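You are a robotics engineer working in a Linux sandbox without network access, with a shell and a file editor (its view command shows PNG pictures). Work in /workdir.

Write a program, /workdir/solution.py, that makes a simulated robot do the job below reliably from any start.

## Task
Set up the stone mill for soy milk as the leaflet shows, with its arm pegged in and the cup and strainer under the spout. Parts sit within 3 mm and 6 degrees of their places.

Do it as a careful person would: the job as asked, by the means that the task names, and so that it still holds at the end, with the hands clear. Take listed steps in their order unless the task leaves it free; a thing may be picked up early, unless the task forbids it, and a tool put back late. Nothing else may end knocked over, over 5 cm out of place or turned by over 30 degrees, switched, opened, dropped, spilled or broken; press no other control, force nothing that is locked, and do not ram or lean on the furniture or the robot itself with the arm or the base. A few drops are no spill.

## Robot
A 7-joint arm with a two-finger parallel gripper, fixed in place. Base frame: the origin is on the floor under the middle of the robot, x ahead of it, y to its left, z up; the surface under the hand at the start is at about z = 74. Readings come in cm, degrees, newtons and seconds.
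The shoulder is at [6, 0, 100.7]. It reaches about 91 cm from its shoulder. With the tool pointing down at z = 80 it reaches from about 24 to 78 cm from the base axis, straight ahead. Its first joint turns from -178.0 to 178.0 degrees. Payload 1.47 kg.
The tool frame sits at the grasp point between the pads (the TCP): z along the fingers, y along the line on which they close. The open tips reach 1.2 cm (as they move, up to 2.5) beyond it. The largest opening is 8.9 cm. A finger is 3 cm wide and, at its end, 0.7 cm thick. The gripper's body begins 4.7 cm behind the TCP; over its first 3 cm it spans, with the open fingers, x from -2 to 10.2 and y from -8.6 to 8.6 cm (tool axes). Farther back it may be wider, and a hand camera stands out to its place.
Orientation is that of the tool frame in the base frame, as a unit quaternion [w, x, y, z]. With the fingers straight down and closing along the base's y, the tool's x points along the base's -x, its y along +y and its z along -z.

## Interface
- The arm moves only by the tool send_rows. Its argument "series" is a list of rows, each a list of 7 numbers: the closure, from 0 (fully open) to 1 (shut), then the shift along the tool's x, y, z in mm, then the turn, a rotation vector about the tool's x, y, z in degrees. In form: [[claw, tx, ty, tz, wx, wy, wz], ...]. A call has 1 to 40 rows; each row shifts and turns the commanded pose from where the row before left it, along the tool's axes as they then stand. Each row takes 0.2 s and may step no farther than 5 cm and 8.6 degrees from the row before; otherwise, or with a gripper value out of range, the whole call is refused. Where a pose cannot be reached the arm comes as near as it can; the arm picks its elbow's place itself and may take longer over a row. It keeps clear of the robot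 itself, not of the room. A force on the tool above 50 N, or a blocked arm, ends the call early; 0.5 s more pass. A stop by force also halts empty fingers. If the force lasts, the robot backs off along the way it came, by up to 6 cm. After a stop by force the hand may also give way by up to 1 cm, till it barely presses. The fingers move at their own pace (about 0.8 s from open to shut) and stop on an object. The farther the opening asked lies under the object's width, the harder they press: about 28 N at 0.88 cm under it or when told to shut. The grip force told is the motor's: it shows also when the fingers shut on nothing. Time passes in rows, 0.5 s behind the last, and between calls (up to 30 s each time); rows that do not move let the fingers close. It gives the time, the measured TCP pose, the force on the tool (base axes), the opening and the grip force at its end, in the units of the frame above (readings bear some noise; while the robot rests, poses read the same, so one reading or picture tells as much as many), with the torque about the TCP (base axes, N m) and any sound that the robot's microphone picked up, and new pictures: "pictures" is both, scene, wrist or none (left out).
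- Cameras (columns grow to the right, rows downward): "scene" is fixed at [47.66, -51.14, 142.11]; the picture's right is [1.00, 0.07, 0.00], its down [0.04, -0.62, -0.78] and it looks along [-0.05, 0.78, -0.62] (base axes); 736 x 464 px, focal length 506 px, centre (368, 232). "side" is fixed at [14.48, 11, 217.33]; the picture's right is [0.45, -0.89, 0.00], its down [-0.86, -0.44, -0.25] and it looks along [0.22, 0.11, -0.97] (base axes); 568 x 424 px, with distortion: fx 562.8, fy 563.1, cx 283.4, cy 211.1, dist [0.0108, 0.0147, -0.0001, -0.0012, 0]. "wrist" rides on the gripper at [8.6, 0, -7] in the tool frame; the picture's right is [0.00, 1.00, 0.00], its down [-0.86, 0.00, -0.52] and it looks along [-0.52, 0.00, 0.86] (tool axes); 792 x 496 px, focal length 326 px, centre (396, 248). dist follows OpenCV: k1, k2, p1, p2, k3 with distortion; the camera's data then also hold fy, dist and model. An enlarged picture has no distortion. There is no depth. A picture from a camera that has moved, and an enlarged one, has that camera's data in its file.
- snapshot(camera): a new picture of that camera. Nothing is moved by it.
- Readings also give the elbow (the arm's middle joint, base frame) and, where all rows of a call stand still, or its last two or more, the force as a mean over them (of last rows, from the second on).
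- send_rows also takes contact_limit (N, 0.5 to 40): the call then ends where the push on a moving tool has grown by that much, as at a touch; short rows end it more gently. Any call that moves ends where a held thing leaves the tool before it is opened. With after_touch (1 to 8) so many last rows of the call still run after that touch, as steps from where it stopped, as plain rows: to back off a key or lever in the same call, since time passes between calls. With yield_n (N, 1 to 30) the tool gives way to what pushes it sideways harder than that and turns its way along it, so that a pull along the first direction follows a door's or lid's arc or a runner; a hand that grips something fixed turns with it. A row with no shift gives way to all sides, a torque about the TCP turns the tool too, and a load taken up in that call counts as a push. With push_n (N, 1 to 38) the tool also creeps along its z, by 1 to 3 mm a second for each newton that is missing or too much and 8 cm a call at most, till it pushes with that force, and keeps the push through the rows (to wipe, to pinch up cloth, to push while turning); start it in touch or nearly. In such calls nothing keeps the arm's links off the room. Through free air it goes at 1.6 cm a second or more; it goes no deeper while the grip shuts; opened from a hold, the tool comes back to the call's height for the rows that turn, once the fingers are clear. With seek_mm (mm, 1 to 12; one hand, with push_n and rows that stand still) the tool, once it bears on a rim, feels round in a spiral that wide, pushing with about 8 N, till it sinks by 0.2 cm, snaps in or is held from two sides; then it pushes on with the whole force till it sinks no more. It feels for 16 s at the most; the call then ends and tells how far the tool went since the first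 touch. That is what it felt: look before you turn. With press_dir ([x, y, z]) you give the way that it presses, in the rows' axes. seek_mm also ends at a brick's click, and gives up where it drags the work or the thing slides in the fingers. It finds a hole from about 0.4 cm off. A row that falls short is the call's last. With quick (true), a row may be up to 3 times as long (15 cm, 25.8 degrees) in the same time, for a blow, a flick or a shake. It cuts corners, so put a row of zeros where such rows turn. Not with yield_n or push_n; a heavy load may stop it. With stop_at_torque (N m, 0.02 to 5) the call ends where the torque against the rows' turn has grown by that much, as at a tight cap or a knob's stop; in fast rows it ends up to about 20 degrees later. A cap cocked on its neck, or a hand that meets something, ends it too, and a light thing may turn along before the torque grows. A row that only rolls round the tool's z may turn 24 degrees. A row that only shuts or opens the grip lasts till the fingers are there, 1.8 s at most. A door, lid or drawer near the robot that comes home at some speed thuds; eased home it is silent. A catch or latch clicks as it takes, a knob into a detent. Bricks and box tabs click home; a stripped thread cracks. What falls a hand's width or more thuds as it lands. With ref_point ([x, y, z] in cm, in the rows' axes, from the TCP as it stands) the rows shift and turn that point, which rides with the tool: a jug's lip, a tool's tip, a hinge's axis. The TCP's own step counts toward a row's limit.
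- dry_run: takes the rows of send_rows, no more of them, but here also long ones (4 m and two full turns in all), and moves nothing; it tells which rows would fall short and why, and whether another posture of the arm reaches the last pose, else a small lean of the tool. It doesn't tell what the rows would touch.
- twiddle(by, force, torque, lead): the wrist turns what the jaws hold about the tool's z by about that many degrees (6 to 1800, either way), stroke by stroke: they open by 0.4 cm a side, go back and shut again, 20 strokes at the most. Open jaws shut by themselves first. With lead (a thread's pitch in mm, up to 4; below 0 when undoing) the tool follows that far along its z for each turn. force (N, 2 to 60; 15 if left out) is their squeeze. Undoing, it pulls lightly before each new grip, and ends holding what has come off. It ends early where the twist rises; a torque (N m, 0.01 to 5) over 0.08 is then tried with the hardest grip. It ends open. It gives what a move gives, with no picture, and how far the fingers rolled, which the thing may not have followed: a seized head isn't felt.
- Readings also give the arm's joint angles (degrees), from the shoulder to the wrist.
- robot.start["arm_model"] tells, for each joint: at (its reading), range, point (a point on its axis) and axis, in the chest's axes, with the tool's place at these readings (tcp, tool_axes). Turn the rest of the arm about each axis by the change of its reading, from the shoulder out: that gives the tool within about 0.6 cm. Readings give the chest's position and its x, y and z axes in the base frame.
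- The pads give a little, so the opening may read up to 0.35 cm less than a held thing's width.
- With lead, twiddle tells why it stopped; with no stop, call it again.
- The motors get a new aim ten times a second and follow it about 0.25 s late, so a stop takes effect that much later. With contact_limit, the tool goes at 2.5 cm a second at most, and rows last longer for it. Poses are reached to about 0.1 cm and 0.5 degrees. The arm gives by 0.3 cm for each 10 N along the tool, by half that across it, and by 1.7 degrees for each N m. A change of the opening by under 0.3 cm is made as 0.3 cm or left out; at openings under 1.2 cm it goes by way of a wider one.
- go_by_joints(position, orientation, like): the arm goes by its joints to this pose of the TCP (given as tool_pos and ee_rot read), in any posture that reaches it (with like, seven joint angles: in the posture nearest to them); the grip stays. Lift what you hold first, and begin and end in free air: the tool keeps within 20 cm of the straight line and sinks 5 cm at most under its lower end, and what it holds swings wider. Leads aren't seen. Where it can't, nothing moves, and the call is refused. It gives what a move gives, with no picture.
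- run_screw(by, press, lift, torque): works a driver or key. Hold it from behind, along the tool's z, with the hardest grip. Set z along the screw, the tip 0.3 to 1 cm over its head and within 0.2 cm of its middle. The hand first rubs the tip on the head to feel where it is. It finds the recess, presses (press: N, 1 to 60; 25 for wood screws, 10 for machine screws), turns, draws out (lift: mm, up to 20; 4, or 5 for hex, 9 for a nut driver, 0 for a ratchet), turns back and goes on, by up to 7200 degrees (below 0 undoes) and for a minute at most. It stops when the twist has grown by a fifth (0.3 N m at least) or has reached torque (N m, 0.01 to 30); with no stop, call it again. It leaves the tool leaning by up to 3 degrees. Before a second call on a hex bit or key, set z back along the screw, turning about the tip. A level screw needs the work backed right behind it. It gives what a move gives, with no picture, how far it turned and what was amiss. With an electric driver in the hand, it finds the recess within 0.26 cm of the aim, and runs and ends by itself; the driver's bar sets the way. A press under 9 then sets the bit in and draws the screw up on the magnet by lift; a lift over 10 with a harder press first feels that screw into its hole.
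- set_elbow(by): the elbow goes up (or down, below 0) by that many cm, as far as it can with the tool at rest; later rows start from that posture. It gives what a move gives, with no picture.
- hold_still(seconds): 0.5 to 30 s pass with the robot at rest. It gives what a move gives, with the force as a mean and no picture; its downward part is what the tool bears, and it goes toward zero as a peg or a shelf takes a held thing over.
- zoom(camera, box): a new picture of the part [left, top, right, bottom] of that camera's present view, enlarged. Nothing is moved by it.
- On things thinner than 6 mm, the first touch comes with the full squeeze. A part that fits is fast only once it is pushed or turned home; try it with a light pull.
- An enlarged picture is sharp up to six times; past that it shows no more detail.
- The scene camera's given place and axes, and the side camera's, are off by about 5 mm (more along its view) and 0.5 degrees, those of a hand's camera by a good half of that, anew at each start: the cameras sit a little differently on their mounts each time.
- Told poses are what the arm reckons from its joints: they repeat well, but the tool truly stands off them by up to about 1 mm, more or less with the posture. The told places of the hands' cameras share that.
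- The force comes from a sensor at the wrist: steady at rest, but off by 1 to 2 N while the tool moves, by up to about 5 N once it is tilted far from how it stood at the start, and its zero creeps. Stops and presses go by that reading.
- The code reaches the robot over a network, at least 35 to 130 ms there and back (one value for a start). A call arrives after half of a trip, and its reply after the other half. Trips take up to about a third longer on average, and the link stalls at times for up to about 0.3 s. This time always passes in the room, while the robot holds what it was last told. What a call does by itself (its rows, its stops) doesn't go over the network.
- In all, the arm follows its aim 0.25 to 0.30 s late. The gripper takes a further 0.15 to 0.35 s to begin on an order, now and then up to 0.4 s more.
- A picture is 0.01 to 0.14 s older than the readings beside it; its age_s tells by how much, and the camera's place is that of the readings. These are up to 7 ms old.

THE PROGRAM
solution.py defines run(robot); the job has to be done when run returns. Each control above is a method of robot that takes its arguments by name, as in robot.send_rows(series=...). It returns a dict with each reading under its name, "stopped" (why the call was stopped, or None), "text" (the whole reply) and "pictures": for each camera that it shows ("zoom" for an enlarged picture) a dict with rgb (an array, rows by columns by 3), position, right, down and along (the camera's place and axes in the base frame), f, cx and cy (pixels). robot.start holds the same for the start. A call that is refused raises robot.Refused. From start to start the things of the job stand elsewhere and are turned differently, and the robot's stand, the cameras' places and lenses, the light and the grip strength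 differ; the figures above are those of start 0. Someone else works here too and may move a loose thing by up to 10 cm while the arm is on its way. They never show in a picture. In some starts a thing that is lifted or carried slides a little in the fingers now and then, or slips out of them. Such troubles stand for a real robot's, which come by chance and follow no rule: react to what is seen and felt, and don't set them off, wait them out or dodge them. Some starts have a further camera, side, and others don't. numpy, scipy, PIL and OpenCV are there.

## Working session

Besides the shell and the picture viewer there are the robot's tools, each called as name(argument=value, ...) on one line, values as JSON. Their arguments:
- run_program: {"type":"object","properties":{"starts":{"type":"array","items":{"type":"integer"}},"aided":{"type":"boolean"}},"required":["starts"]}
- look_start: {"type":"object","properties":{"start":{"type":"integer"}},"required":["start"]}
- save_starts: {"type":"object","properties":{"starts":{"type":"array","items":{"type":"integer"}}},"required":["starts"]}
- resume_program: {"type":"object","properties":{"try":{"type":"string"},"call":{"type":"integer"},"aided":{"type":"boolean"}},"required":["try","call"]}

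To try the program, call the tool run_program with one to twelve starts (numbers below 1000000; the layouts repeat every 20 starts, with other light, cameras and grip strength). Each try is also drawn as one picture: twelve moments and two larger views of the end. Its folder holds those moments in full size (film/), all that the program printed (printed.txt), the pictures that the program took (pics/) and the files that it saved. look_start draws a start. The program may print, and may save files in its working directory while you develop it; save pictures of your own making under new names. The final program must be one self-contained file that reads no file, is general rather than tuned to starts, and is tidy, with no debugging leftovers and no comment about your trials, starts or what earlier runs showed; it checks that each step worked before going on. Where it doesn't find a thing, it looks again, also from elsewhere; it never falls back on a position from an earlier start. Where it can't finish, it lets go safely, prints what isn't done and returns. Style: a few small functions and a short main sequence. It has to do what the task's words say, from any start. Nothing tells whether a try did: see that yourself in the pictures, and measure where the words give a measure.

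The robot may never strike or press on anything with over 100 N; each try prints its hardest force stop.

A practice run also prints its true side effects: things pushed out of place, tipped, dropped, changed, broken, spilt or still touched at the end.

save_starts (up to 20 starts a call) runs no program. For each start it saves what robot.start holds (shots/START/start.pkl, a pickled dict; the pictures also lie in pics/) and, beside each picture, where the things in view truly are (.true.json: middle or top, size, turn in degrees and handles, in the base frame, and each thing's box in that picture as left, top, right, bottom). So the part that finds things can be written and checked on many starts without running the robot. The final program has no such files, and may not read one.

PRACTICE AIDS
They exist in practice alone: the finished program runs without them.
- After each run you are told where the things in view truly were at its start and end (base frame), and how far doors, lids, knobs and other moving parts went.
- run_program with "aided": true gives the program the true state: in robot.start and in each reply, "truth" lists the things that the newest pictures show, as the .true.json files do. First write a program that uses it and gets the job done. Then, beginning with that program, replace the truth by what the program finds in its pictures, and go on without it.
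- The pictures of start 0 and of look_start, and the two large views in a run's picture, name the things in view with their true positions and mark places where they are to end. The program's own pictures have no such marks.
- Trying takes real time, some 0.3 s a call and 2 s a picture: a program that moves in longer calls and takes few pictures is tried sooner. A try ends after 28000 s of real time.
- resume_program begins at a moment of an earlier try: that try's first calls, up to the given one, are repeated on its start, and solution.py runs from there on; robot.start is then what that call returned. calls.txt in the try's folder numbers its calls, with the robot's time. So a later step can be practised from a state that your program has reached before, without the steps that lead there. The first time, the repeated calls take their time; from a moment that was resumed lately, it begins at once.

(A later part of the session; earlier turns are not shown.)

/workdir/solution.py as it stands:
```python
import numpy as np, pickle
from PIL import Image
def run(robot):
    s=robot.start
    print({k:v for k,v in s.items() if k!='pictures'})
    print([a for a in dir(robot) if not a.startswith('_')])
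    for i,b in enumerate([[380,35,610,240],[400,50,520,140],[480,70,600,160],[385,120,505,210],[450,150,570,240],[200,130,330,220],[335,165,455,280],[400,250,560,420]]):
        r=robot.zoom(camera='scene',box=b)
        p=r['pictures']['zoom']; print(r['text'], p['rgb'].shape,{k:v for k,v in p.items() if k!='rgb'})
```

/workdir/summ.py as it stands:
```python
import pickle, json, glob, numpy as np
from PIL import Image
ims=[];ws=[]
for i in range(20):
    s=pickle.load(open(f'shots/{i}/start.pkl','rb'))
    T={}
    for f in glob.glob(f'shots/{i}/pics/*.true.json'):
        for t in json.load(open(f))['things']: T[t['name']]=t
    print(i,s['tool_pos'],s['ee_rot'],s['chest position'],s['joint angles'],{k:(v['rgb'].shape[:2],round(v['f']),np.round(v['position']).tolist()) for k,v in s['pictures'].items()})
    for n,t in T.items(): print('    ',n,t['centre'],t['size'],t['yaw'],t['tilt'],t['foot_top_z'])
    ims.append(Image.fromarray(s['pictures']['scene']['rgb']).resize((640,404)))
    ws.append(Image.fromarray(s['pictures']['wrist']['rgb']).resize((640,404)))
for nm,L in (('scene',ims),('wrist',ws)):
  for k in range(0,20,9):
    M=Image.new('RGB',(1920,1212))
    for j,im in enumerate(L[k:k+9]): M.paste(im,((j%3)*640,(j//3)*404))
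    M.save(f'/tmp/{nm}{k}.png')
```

View /tmp/scene0.png

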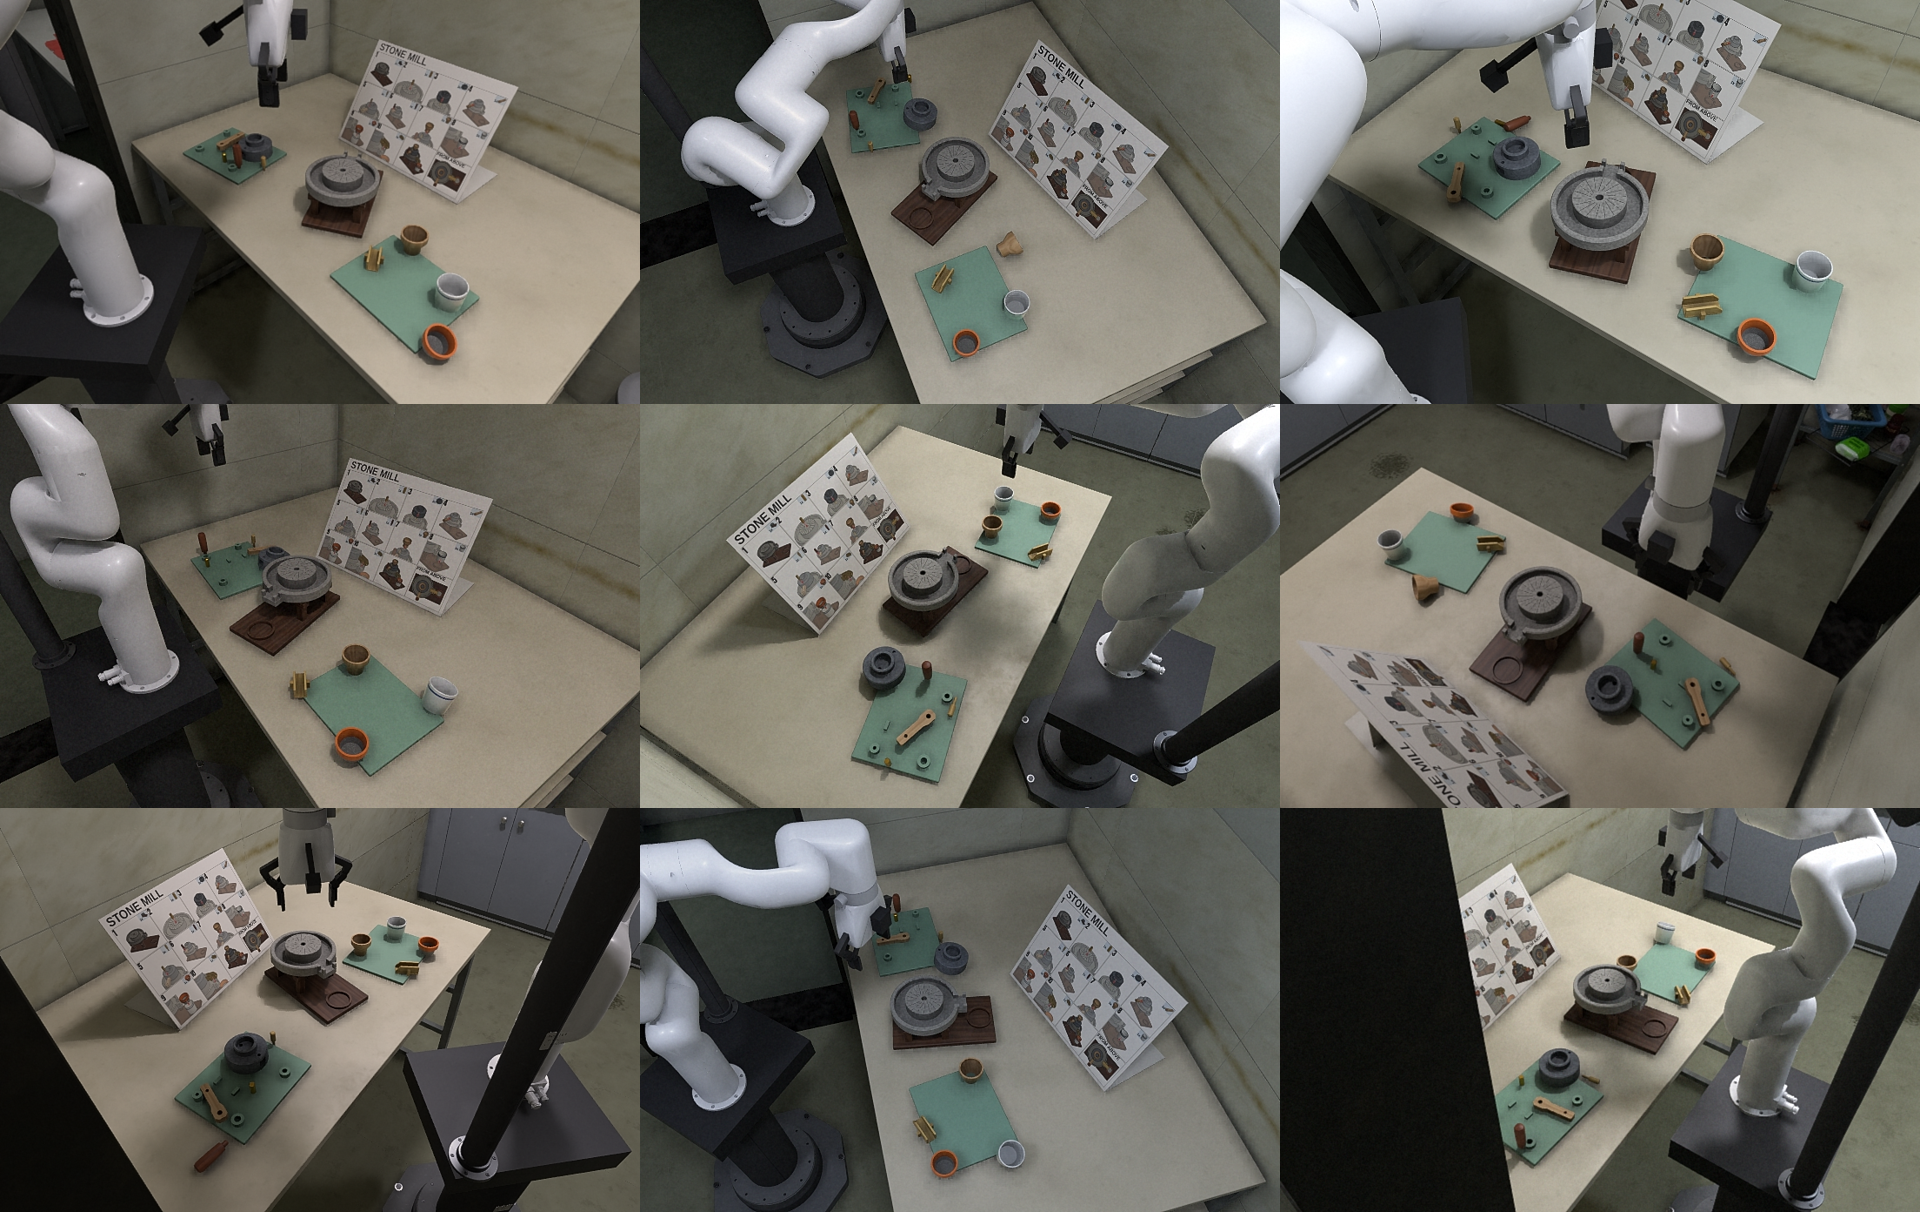

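View /tmp/scene9.png

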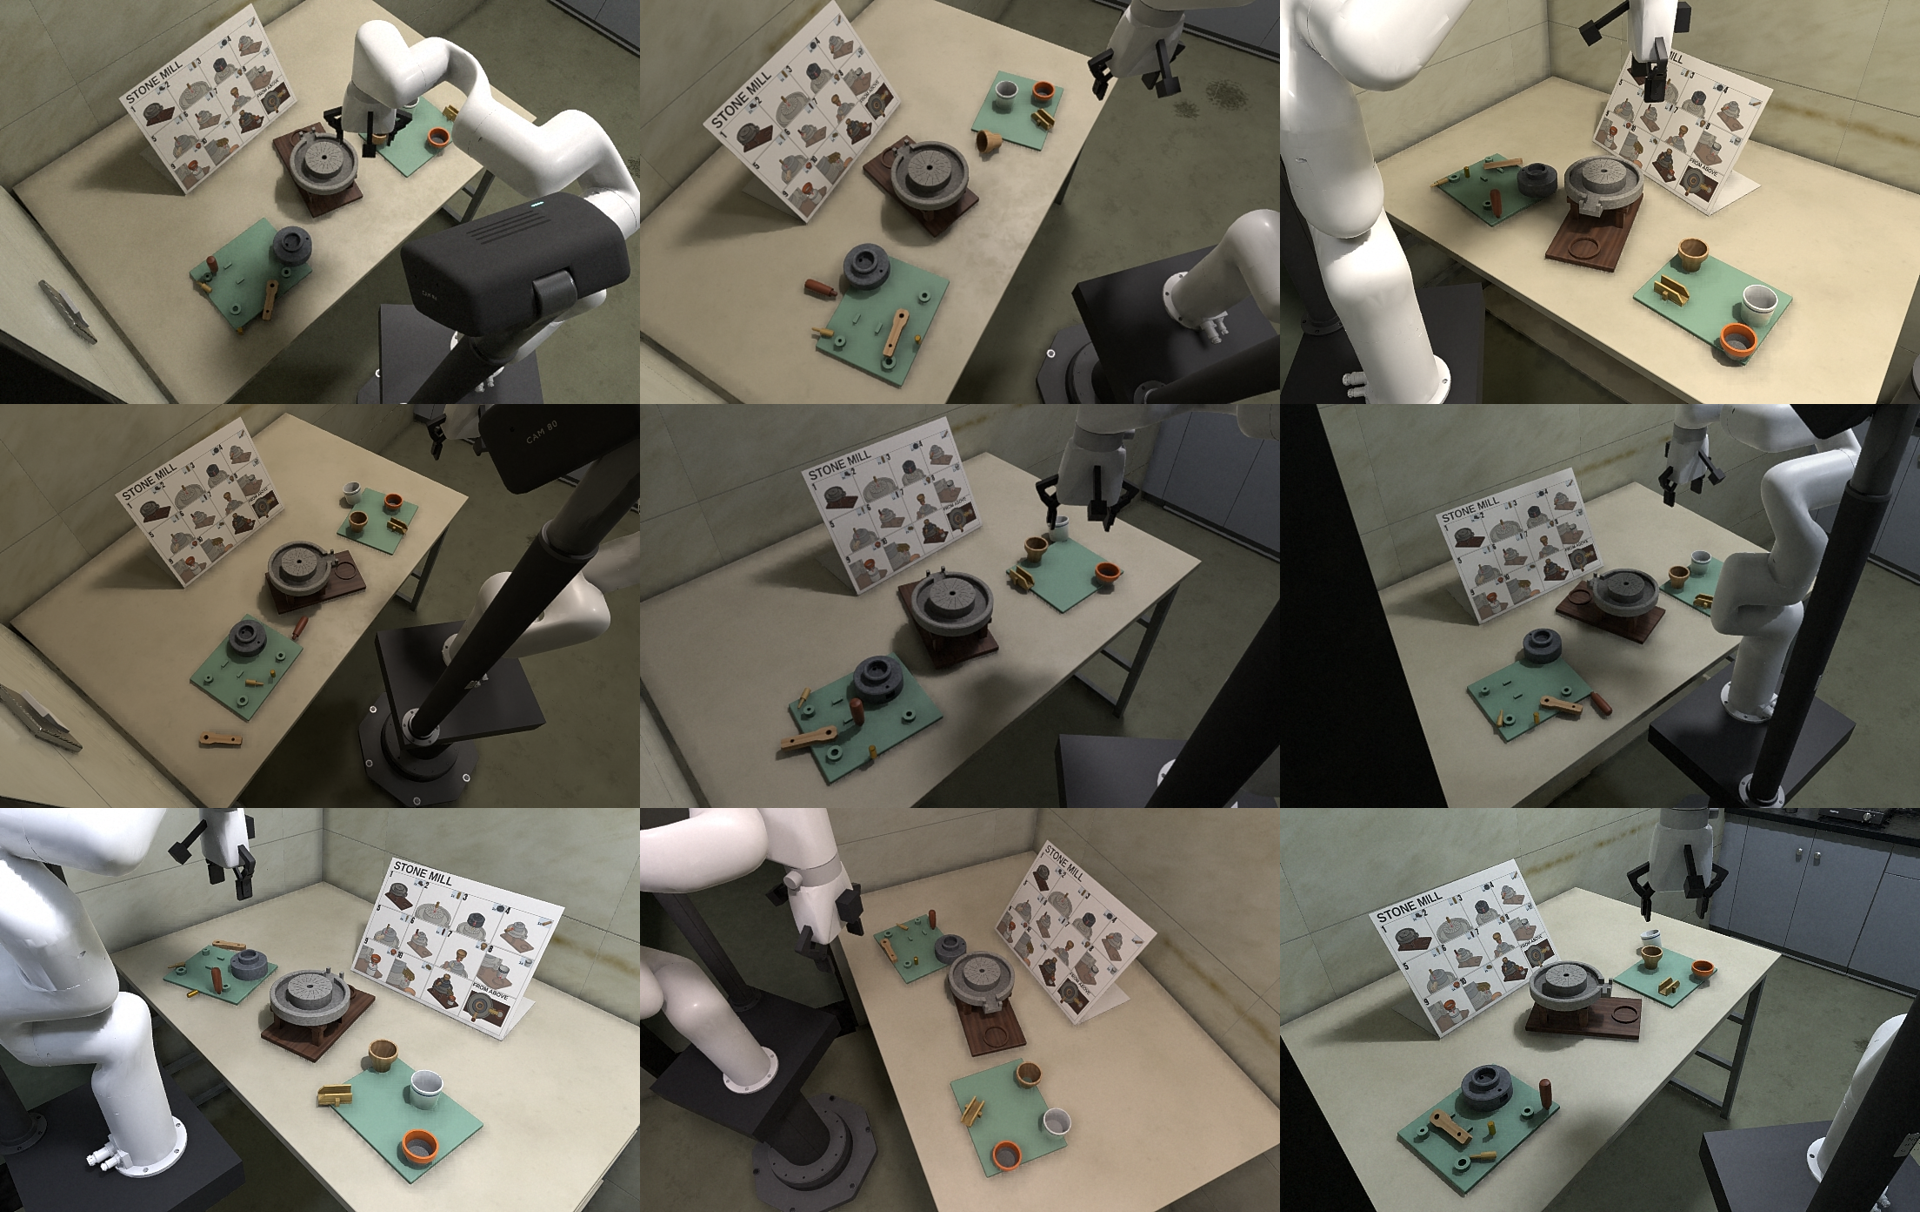

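```bash
mkdir -p /workdir/dev; cd /workdir; cat > dev/lib0.py <<'E'
import numpy as np, pickle, cv2
from scipy.spatial.transform import Rotation as Rot
from PIL import Image
def q2R(q): return Rot.from_quat([q[1],q[2],q[3],q[0]]).as_matrix()
def R2q(R):
    x,y,z,w=Rot.from_matrix(R).as_quat(); return [w,x,y,z]
def unit(v): v=np.array(v,float); return v/np.linalg.norm(v)
CAMP=np.array([8.6,0,-7.]); 
def camR():
    al=unit([-0.518,0,0.8554]); ri=np.array([0,1.,0]); return np.array([ri,np.cross(al,ri),al]).T
def view_pose(target,dist,az,el):
    """camera looks at target along heading az (deg), pitched down el"""
    a,e=np.radians([az,el])
    al=np.array([np.cos(a)*np.cos(e),np.sin(a)*np.cos(e),-np.sin(e)])
    ri=np.array([-np.sin(a),np.cos(a),0])
    Rc=np.array([ri,np.cross(al,ri),al]).T
    R=Rc@camR().T
    return np.array(target)-dist*al-R@CAMP,R
def proj(p,X):
    d=np.array(X,float)-p['position']; z=d@p['along']
    return np.stack([p['cx']+p['f']*(d@p['right'])/z,p['cy']+p['f']*(d@p['down'])/z],-1)
class Arm:
    def __init__(s,robot): s.r=robot; s.last=robot.start; s.claw=0; s.n=0
    def pose(s): return np.array(s.last['tool_pos']),q2R(s.last['ee_rot'])
    def rows(s,p,R,step=4.5):
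        p0,R0=s.pose(); rv=Rot.from_matrix(R0.T@R).as_rotvec()
        n=int(max(1,np.ceil(np.linalg.norm(p-p0)/step),np.ceil(np.degrees(np.linalg.norm(rv))/8.3)))
        out=[];Rc=R0
        for i in range(n):
            out.append([s.claw,*(Rc.T@(p-p0)/n*10),*np.degrees(rv/n)]); Rc=Rc@Rot.from_rotvec(rv/n).as_matrix()
        return [[float(x) for x in r] for r in out]
    def go(s,p,R,step=4.5,**k):
        s.last=s.r.send_rows(series=s.rows(np.array(p,float),R,step),**k); return s.last
    def joints(s,p,R,**k):
        s.last=s.r.go_by_joints(position=[float(x) for x in p],orientation=[float(x) for x in R2q(R)],**k); return s.last
    def zoom(s,X,rad,name,cam='wrist'):
        p=s.r.snapshot(camera=cam)['pictures'][cam]
        c=proj(p,X); r=rad*p['f']/((np.array(X)-p['position'])@p['along'])
        z=s.r.zoom(camera=cam,box=[float(c[0]-r*1.597),float(c[1]-r),float(c[0]+r*1.597),float(c[1]+r)])['pictures']['zoom']
        pickle.dump(z,open(name+'.pkl','wb')); Image.fromarray(z['rgb']).save(name+'.png'); return z
E
cat dev/lib0.py > solution.py; cat >> solution.py <<'E'
def run(robot):
    A=Arm(robot)
    # start 6: leaflet at 54.1,68.1,87.3 yaw -37
    p,R=view_pose([52,65,87],42,53,40)
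    print(p)
    r=A.joints(p,R); print(r['text'])
    r=robot.snapshot(camera='wrist'); print(r['text'], r.keys())
    for j in range(3):
        for i in range(3):
            x=396+(i-1)*120; y=248+(j-1)*75
            robot.zoom(camera='wrist',box=[x-70,y-44,x+70,y+44])
E
```

```text
(no output)
```

run_program(starts=[6], aided=true)

```text
start 6: the program ran to its end; ended at 3 s after 11 calls; force stops 0; side effects: none; picture: runs/003_start6/film.png
truly, at the start (base frame, cm): stone mill basin middle [42.8, 38.9, 79.9], turned -148.0 degrees; brass pivot middle [10.4, 56.4, 76.4], turned 20.0 degrees; top millstone middle [19.8, 57.4, 77.5], turned -132.0 degrees; mill arm middle [8.6, 64.5, 75.7], turned -155.0 degrees; locking peg middle [23.5, 51.2, 76.2], turned -158.0 degrees; mill handle middle [-2.7, 64.5, 75.1], turned -139.0 degrees; bean hopper middle [54.8, 23.7, 77.4], turned 109.0 degrees; soy milk cup middle [61.8, 11.3, 77.6], turned -112.0 degrees; pulp strainer middle [52.4, 4.4, 76.7], turned -20.0 degrees; bamboo spout middle [44.4, 13.0, 76.2], turned 77.0 degrees; green draining board middle [13.7, 58.1, 75.2], turned -42.0 degrees; stone mill leaflet middle [54.1, 68.1, 87.3], turned -37.0 degrees
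truly, at the end (base frame, cm): stone mill basin middle [42.8, 38.9, 79.9], turned -148.0 degrees; brass pivot middle [10.4, 56.4, 76.4], turned 20.0 degrees; top millstone middle [19.8, 57.4, 77.5], turned -132.0 degrees; mill arm middle [8.6, 64.5, 75.7], turned -155.0 degrees; locking peg middle [23.5, 51.2, 76.2], turned -158.0 degrees; mill handle middle [-2.7, 64.5, 75.1], turned -139.0 degrees; bean hopper middle [54.8, 23.7, 77.4], turned 109.0 degrees; soy milk cup middle [61.8, 11.3, 77.6], turned -112.0 degrees; pulp strainer middle [52.4, 4.4, 76.7], turned -20.0 degrees; bamboo spout middle [44.4, 13.0, 76.2], turned 77.0 degrees; stone mill leaflet middle [54.1, 68.1, 87.3], turned -37.0 degrees; green draining board middle [13.7, 58.1, 75.2], turned -42.0 degrees
[ 38.89447724  47.60838389 110.14245246]
clock: 2.3
tool_pos: [38.96, 47.55, 110.15]
ee_rot: [0.146, -0.441, 0.883, 0.072]
wrist_force: [-0.1, -0.1, -0.2]
wrist_torque: [0.04, -0.03, -0.01]
grip_width: 8.88
grip_force: 0.0
joint angles: [-10.1, 14.3, 74.3, 94.7, -18.6, 63.5, -165.8]
elbow: [15.4, 3.48, 128.7]
chest position: [-0.0, 0.01, 100.68]
chest axes: [[1.0, 0.0, 0.0], [0.0, 1.0, 0.0], [0.0, 0.0, 1.0]]
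taken dict_keys(['stopped', 'text', 'taken', 'truth', 'pictures'])
```

```bash
cd /workdir; ls runs/003_start6/pics; cat > dev/mont.py <<'E'
import sys
from PIL import Image
out,cols,scale=sys.argv[1],int(sys.argv[2]),float(sys.argv[3])
ims=[Image.open(f).convert('RGB') for f in sys.argv[4:]]
w,h=int(ims[0].width*scale),int(ims[0].height*scale)
M=Image.new('RGB',(w*cols,h*((len(ims)+cols-1)//cols)))
for i,im in enumerate(ims): M.paste(im.resize((w,h),Image.LANCZOS),((i%cols)*w,(i//cols)*h))
M.save(out)
E
python3 dev/mont.py /tmp/a.png 3 0.83 runs/003_start6/pics/*zoom.png
```

```text
000_scene.json
000_scene.png
000_side.json
000_side.png
000_wrist.json
000_wrist.png
002_wrist.json
002_wrist.png
003_zoom.json
003_zoom.png
004_zoom.json
004_zoom.png
005_zoom.json
005_zoom.png
006_zoom.json
006_zoom.png
007_zoom.json
007_zoom.png
008_zoom.json
008_zoom.png
009_zoom.json
009_zoom.png
010_zoom.json
010_zoom.png
011_zoom.json
011_zoom.png
```

View /tmp/a.png

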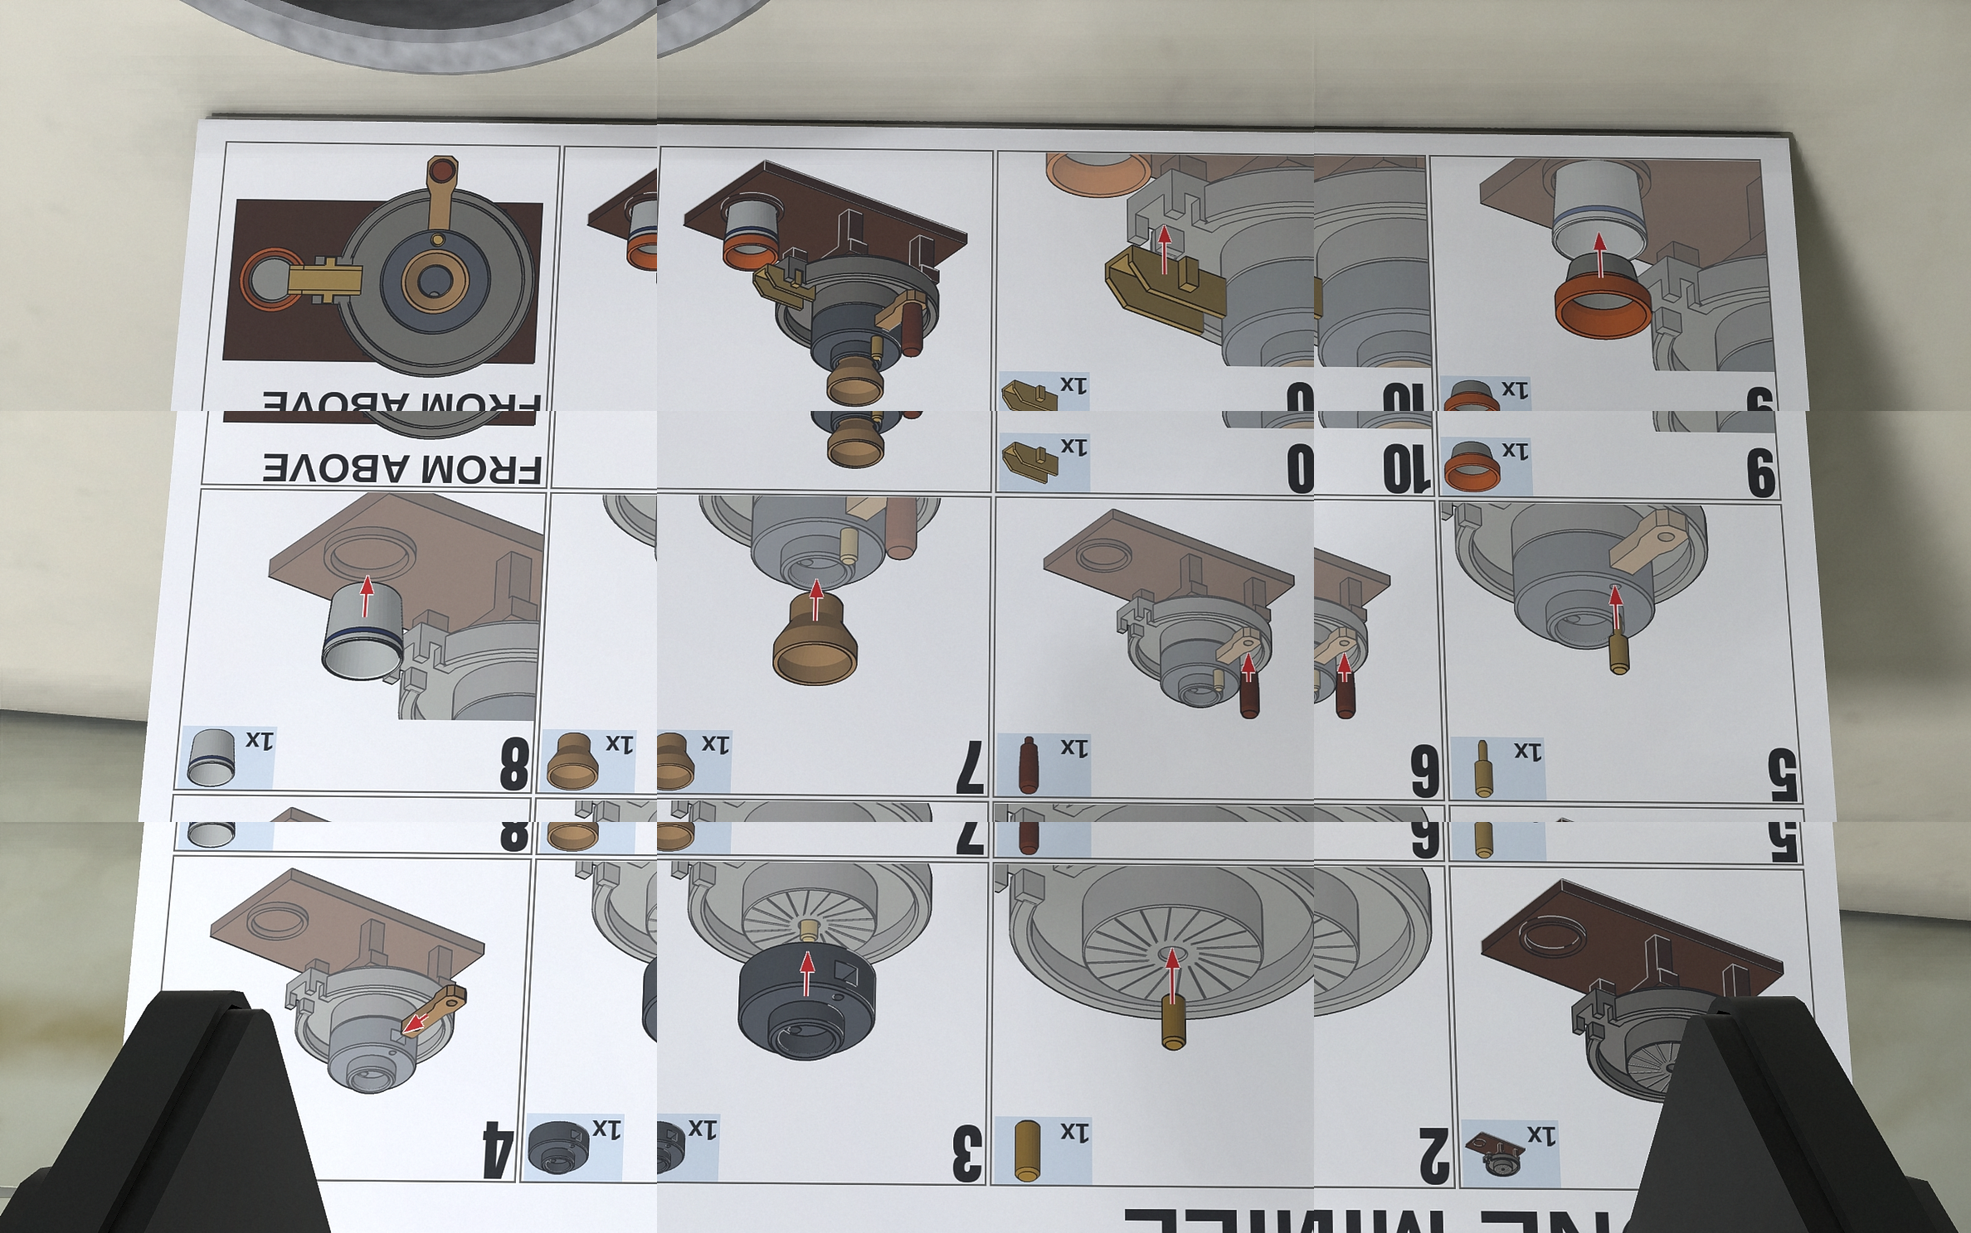

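```bash
cd /workdir
cat dev/lib0.py > solution.py; cat >> solution.py <<'E'
def run(robot):
    import time
    A=Arm(robot)
    T={t['name']:t for t in robot.start['truth']}
    b=T['stone mill basin']; y=np.radians(b['yaw']); ex=np.array([np.cos(y),np.sin(y),0])
    c=np.array(b['centre'])-4.65*ex; c[2]=84
    k=0
    def visit(tgt,dist,az,el,shots):
        nonlocal k
        p,R=view_pose(tgt,dist,az,el)
        t0=time.time()
        try: A.joints(p,R)
        except robot.Refused as e: print('refused',az,el,e); return
        t1=time.time()
        P=robot.snapshot(camera='wrist')['pictures']['wrist']
        pickle.dump((P,A.last),open(f'v{k:02d}_full.pkl','wb'))
        for nm,X,rad in shots:
            cc=proj(P,X); r=rad*P['f']/((np.array(X)-P['position'])@P['along'])
            try: z=robot.zoom(camera='wrist',box=[float(cc[0]-r*1.597),float(cc[1]-r),float(cc[0]+r*1.597),float(cc[1]+r)])['pictures']['zoom']
            except robot.Refused as e: print(e); continue
            pickle.dump((z,A.last),open(f'v{k:02d}_{nm}.pkl','wb')); Image.fromarray(z['rgb']).save(f'v{k:02d}_{nm}.png')
        print(k,az,el,A.last['tool_pos'],A.last['joint angles'],A.last['stopped'],round(t1-t0,1),round(time.time()-t1,1))
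        k+=1
    n=c+9*ex; n[2]=83.5; ring=c+13.5*ex; ring[2]=76
    for az,el,d in [(40,89,26),(130,75,28),(-50,75,28),(200,80,28),(32,35,30),(100,40,30),(-30,40,30)]:
        visit(c+3*ex,d,az,el,[('basin',c+3*ex-[0,0,3],13),('notch',n,3),('hole',c+[0,0,1.5],3),('ring',ring,4.5)])
    C=lambda n:np.array(T[n]['centre'])
    for az,el,d in [(70,89,24),(45,40,26),(130,45,26),(-10,45,26)]:
        visit([17,56,77],d,az,el,[('stone',C('top millstone'),5.5),('arm',C('mill arm'),4.5),('pivot',C('brass pivot'),2.5),('peg',C('locking peg'),2.7),('mat',[13.7,58.1,75],15)])
    for az,el,d in [(90,89,22),(60,50,24)]:
        visit([3,64,75],d,az,el,[('arm',C('mill arm'),4.5),('handle',C('mill handle'),4)])
    A.joints(np.array([30,35,108.]),A.pose()[1])
    for az,el,d in [(15,89,25),(-13,35,28),(70,40,28),(-60,45,28)]:
        visit([52,13,77],d,az,el,[('hopper',C('bean hopper'),4),('cup',C('soy milk cup'),4),('strainer',C('pulp strainer'),3.5),('spout',C('bamboo spout'),3.3)])
E
```

```text
(no output)
```

run_program(starts=[6], aided=true)

```text
start 6: the program ran to its end; ended at 74 s after 89 calls; force stops 0; side effects: none; picture: runs/004_start6/film.png
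truly, at the start (base frame, cm): stone mill basin middle [42.8, 38.9, 79.9], turned -148.0 degrees; brass pivot middle [10.4, 56.4, 76.4], turned 20.0 degrees; top millstone middle [19.8, 57.4, 77.5], turned -132.0 degrees; mill arm middle [8.6, 64.5, 75.7], turned -155.0 degrees; locking peg middle [23.5, 51.2, 76.2], turned -158.0 degrees; mill handle middle [-2.7, 64.5, 75.1], turned -139.0 degrees; bean hopper middle [54.8, 23.7, 77.4], turned 109.0 degrees; soy milk cup middle [61.8, 11.3, 77.6], turned -112.0 degrees; pulp strainer middle [52.4, 4.4, 76.7], turned -20.0 degrees; bamboo spout middle [44.4, 13.0, 76.2], turned 77.0 degrees; green draining board middle [13.7, 58.1, 75.2], turned -42.0 degrees; stone mill leaflet middle [54.1, 68.1, 87.3], turned -37.0 degrees
truly, at the end (base frame, cm): stone mill basin middle [42.8, 38.9, 79.9], turned -148.0 degrees; brass pivot middle [10.4, 56.4, 76.4], turned 20.0 degrees; top millstone middle [19.8, 57.4, 77.5], turned -132.0 degrees; mill arm middle [8.6, 64.5, 75.7], turned -155.0 degrees; locking peg middle [23.5, 51.2, 76.2], turned -158.0 degrees; mill handle middle [-2.7, 64.5, 75.1], turned -139.0 degrees; bean hopper middle [54.8, 23.7, 77.4], turned 109.0 degrees; soy milk cup middle [61.8, 11.3, 77.6], turned -112.0 degrees; pulp strainer middle [52.4, 4.4, 76.7], turned -20.0 degrees; bamboo spout middle [44.4, 13.0, 76.2], turned 77.0 degrees; green draining board middle [54.4, 15.0, 74.5], turned -41.0 degrees
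refused 40 89 it found no way there; nothing moved
0 130 75 [44.83, 38.99, 101.94] [79.0, 19.2, -33.1, 88.1, -5.7, 77.9, 98.4] None 3.4 5.6
1 -50 75 [43.56, 40.47, 101.93] [10.8, 16.1, 34.8, 93.0, 7.3, 72.3, -87.8] None 2.8 5.3
2 200 80 [43.58, 39.52, 101.92] [28.9, -0.1, 21.0, 114.7, -14.2, 47.8, 37.6] None 2.3 4.9
3 32 35 [32.44, 32.42, 98.28] [70.6, -26.1, -15.9, 145.9, -25.4, 39.6, -140.1] None 2.5 5.4
4 100 40 [46.44, 27.36, 99.4] [31.4, -1.7, -4.7, 117.1, 20.6, 60.7, 97.3] None 3.5 5.1
5 -30 40 [33.33, 46.08, 99.46] [51.6, 13.6, 17.4, 97.2, -23.6, 74.1, -73.8] None 3.0 5.6
refused 70 89 it found no way there; nothing moved
6 45 40 [10.18, 49.24, 89.88] [56.1, 2.2, 32.8, 131.1, -24.5, 35.8, -117.6] None 1.3 6.5
7 130 45 [22.42, 49.6, 90.65] [84.6, 9.9, -17.7, 117.8, 20.6, 48.0, 104.3] None 4.1 7.0
8 -10 45 [8.71, 57.48, 90.61] [69.2, 28.2, 28.7, 92.7, -28.7, 68.6, -62.6] None 4.6 6.8
refused 90 89 it found no way there; nothing moved
9 60 50 [0.03, 58.92, 87.75] [58.1, 32.4, 46.9, 101.0, -36.3, 54.0, -120.0] None 1.5 2.8
10 15 89 [55.38, 13.83, 91.62] [-22.5, 80.4, 101.9, 64.9, -67.2, 130.1, -142.2] None 1.9 5.0
11 -13 35 [40.06, 15.74, 90.12] [29.1, -23.2, 1.1, 157.1, -30.7, 32.0, -112.4] None 2.2 5.2
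12 70 40 [48.23, 2.59, 91.2] [-17.1, -8.3, 13.0, 137.6, 26.8, 48.2, 88.3] None 5.2 5.5
13 -60 45 [47.11, 21.45, 92.11] [26.2, 2.3, 7.2, 122.7, -16.7, 56.8, -77.4] None 2.7 5.4
```

```bash
cd /workdir; R=runs/004_start6; ls $R | head -5; python3 dev/mont.py /tmp/a.png 3 0.8 $R/v0[0-5]_basin.png; python3 dev/mont.py /tmp/b.png 3 0.8 $R/v0[0-5]_notch.png
```

```text
calls.txt
film
film.png
pics
printed.txt
```

View /tmp/a.png

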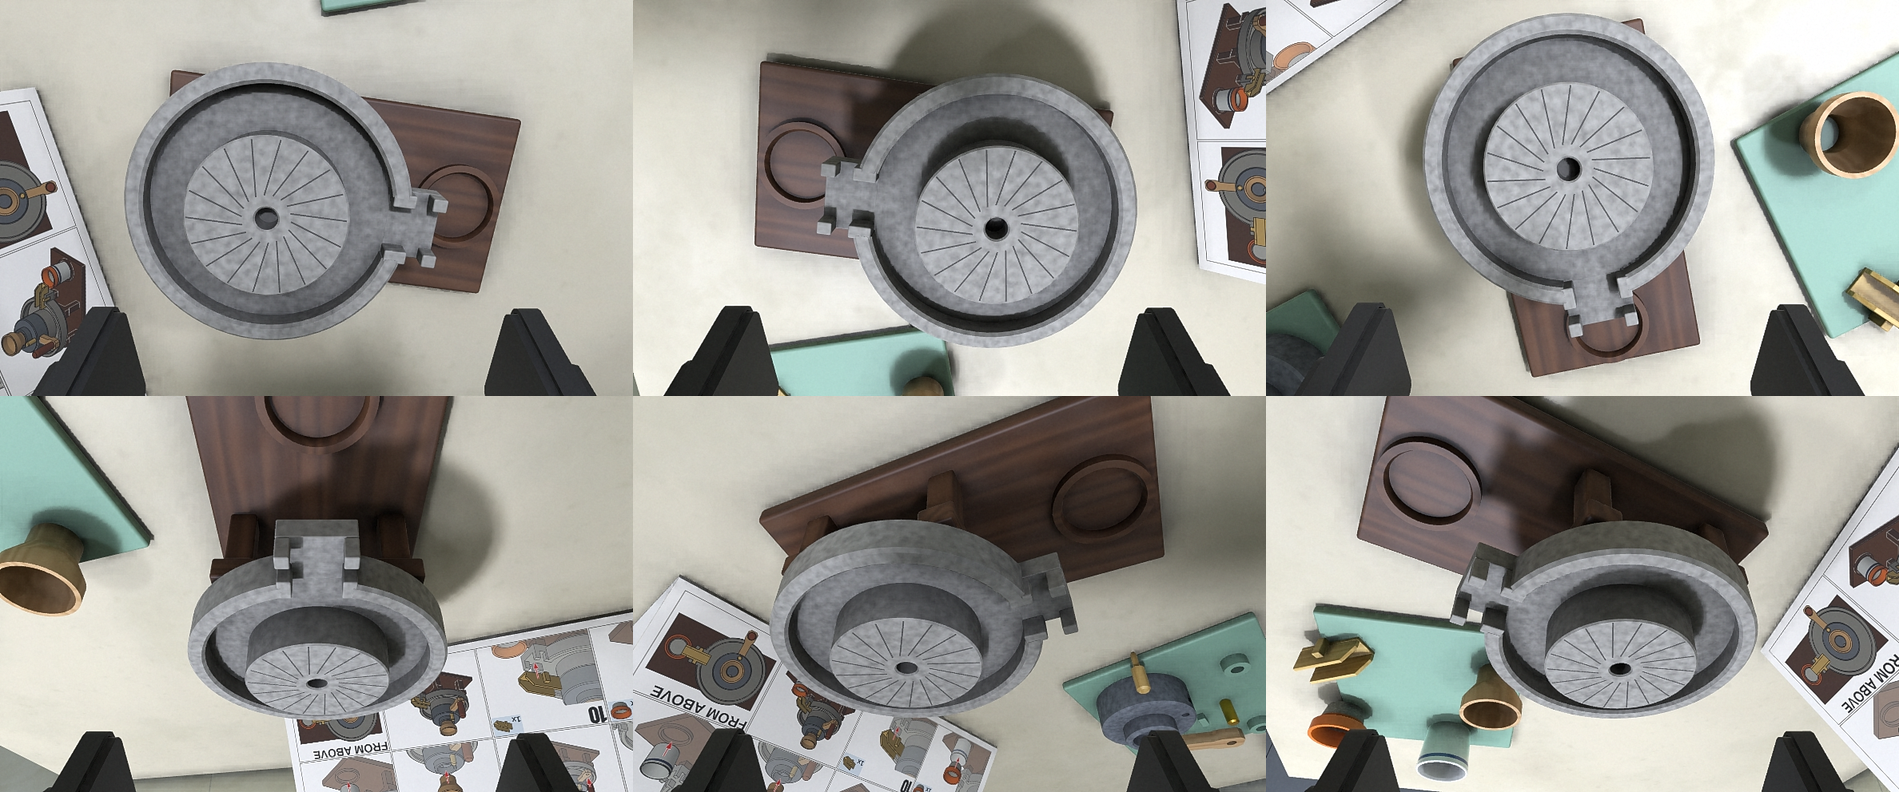

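View /tmp/b.png

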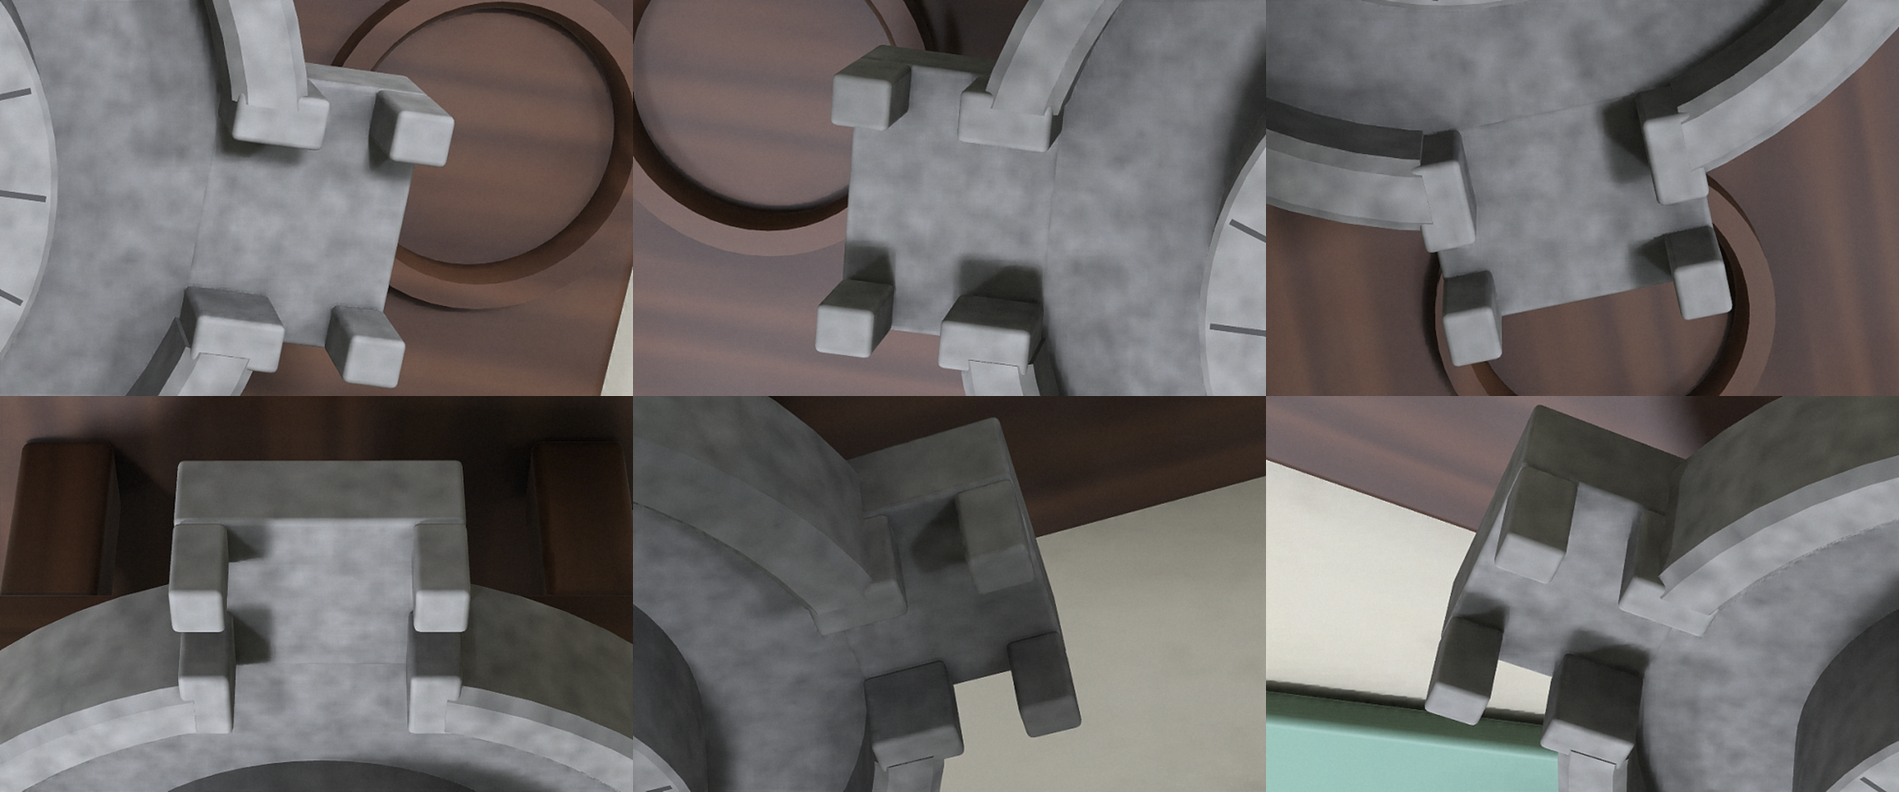

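```bash
cd /workdir; R=runs/004_start6; python3 dev/mont.py /tmp/a.png 3 0.75 $R/v0[678]_stone.png $R/v0[679]_arm.png $R/v06_pivot.png $R/v06_peg.png $R/v09_handle.png; python3 dev/mont.py /tmp/b.png 4 0.6 $R/v1[0-3]_hopper.png $R/v1[0-3]_cup.png $R/v1[0-3]_strainer.png $R/v1[0-3]_spout.png
```

```text
(no output)
```

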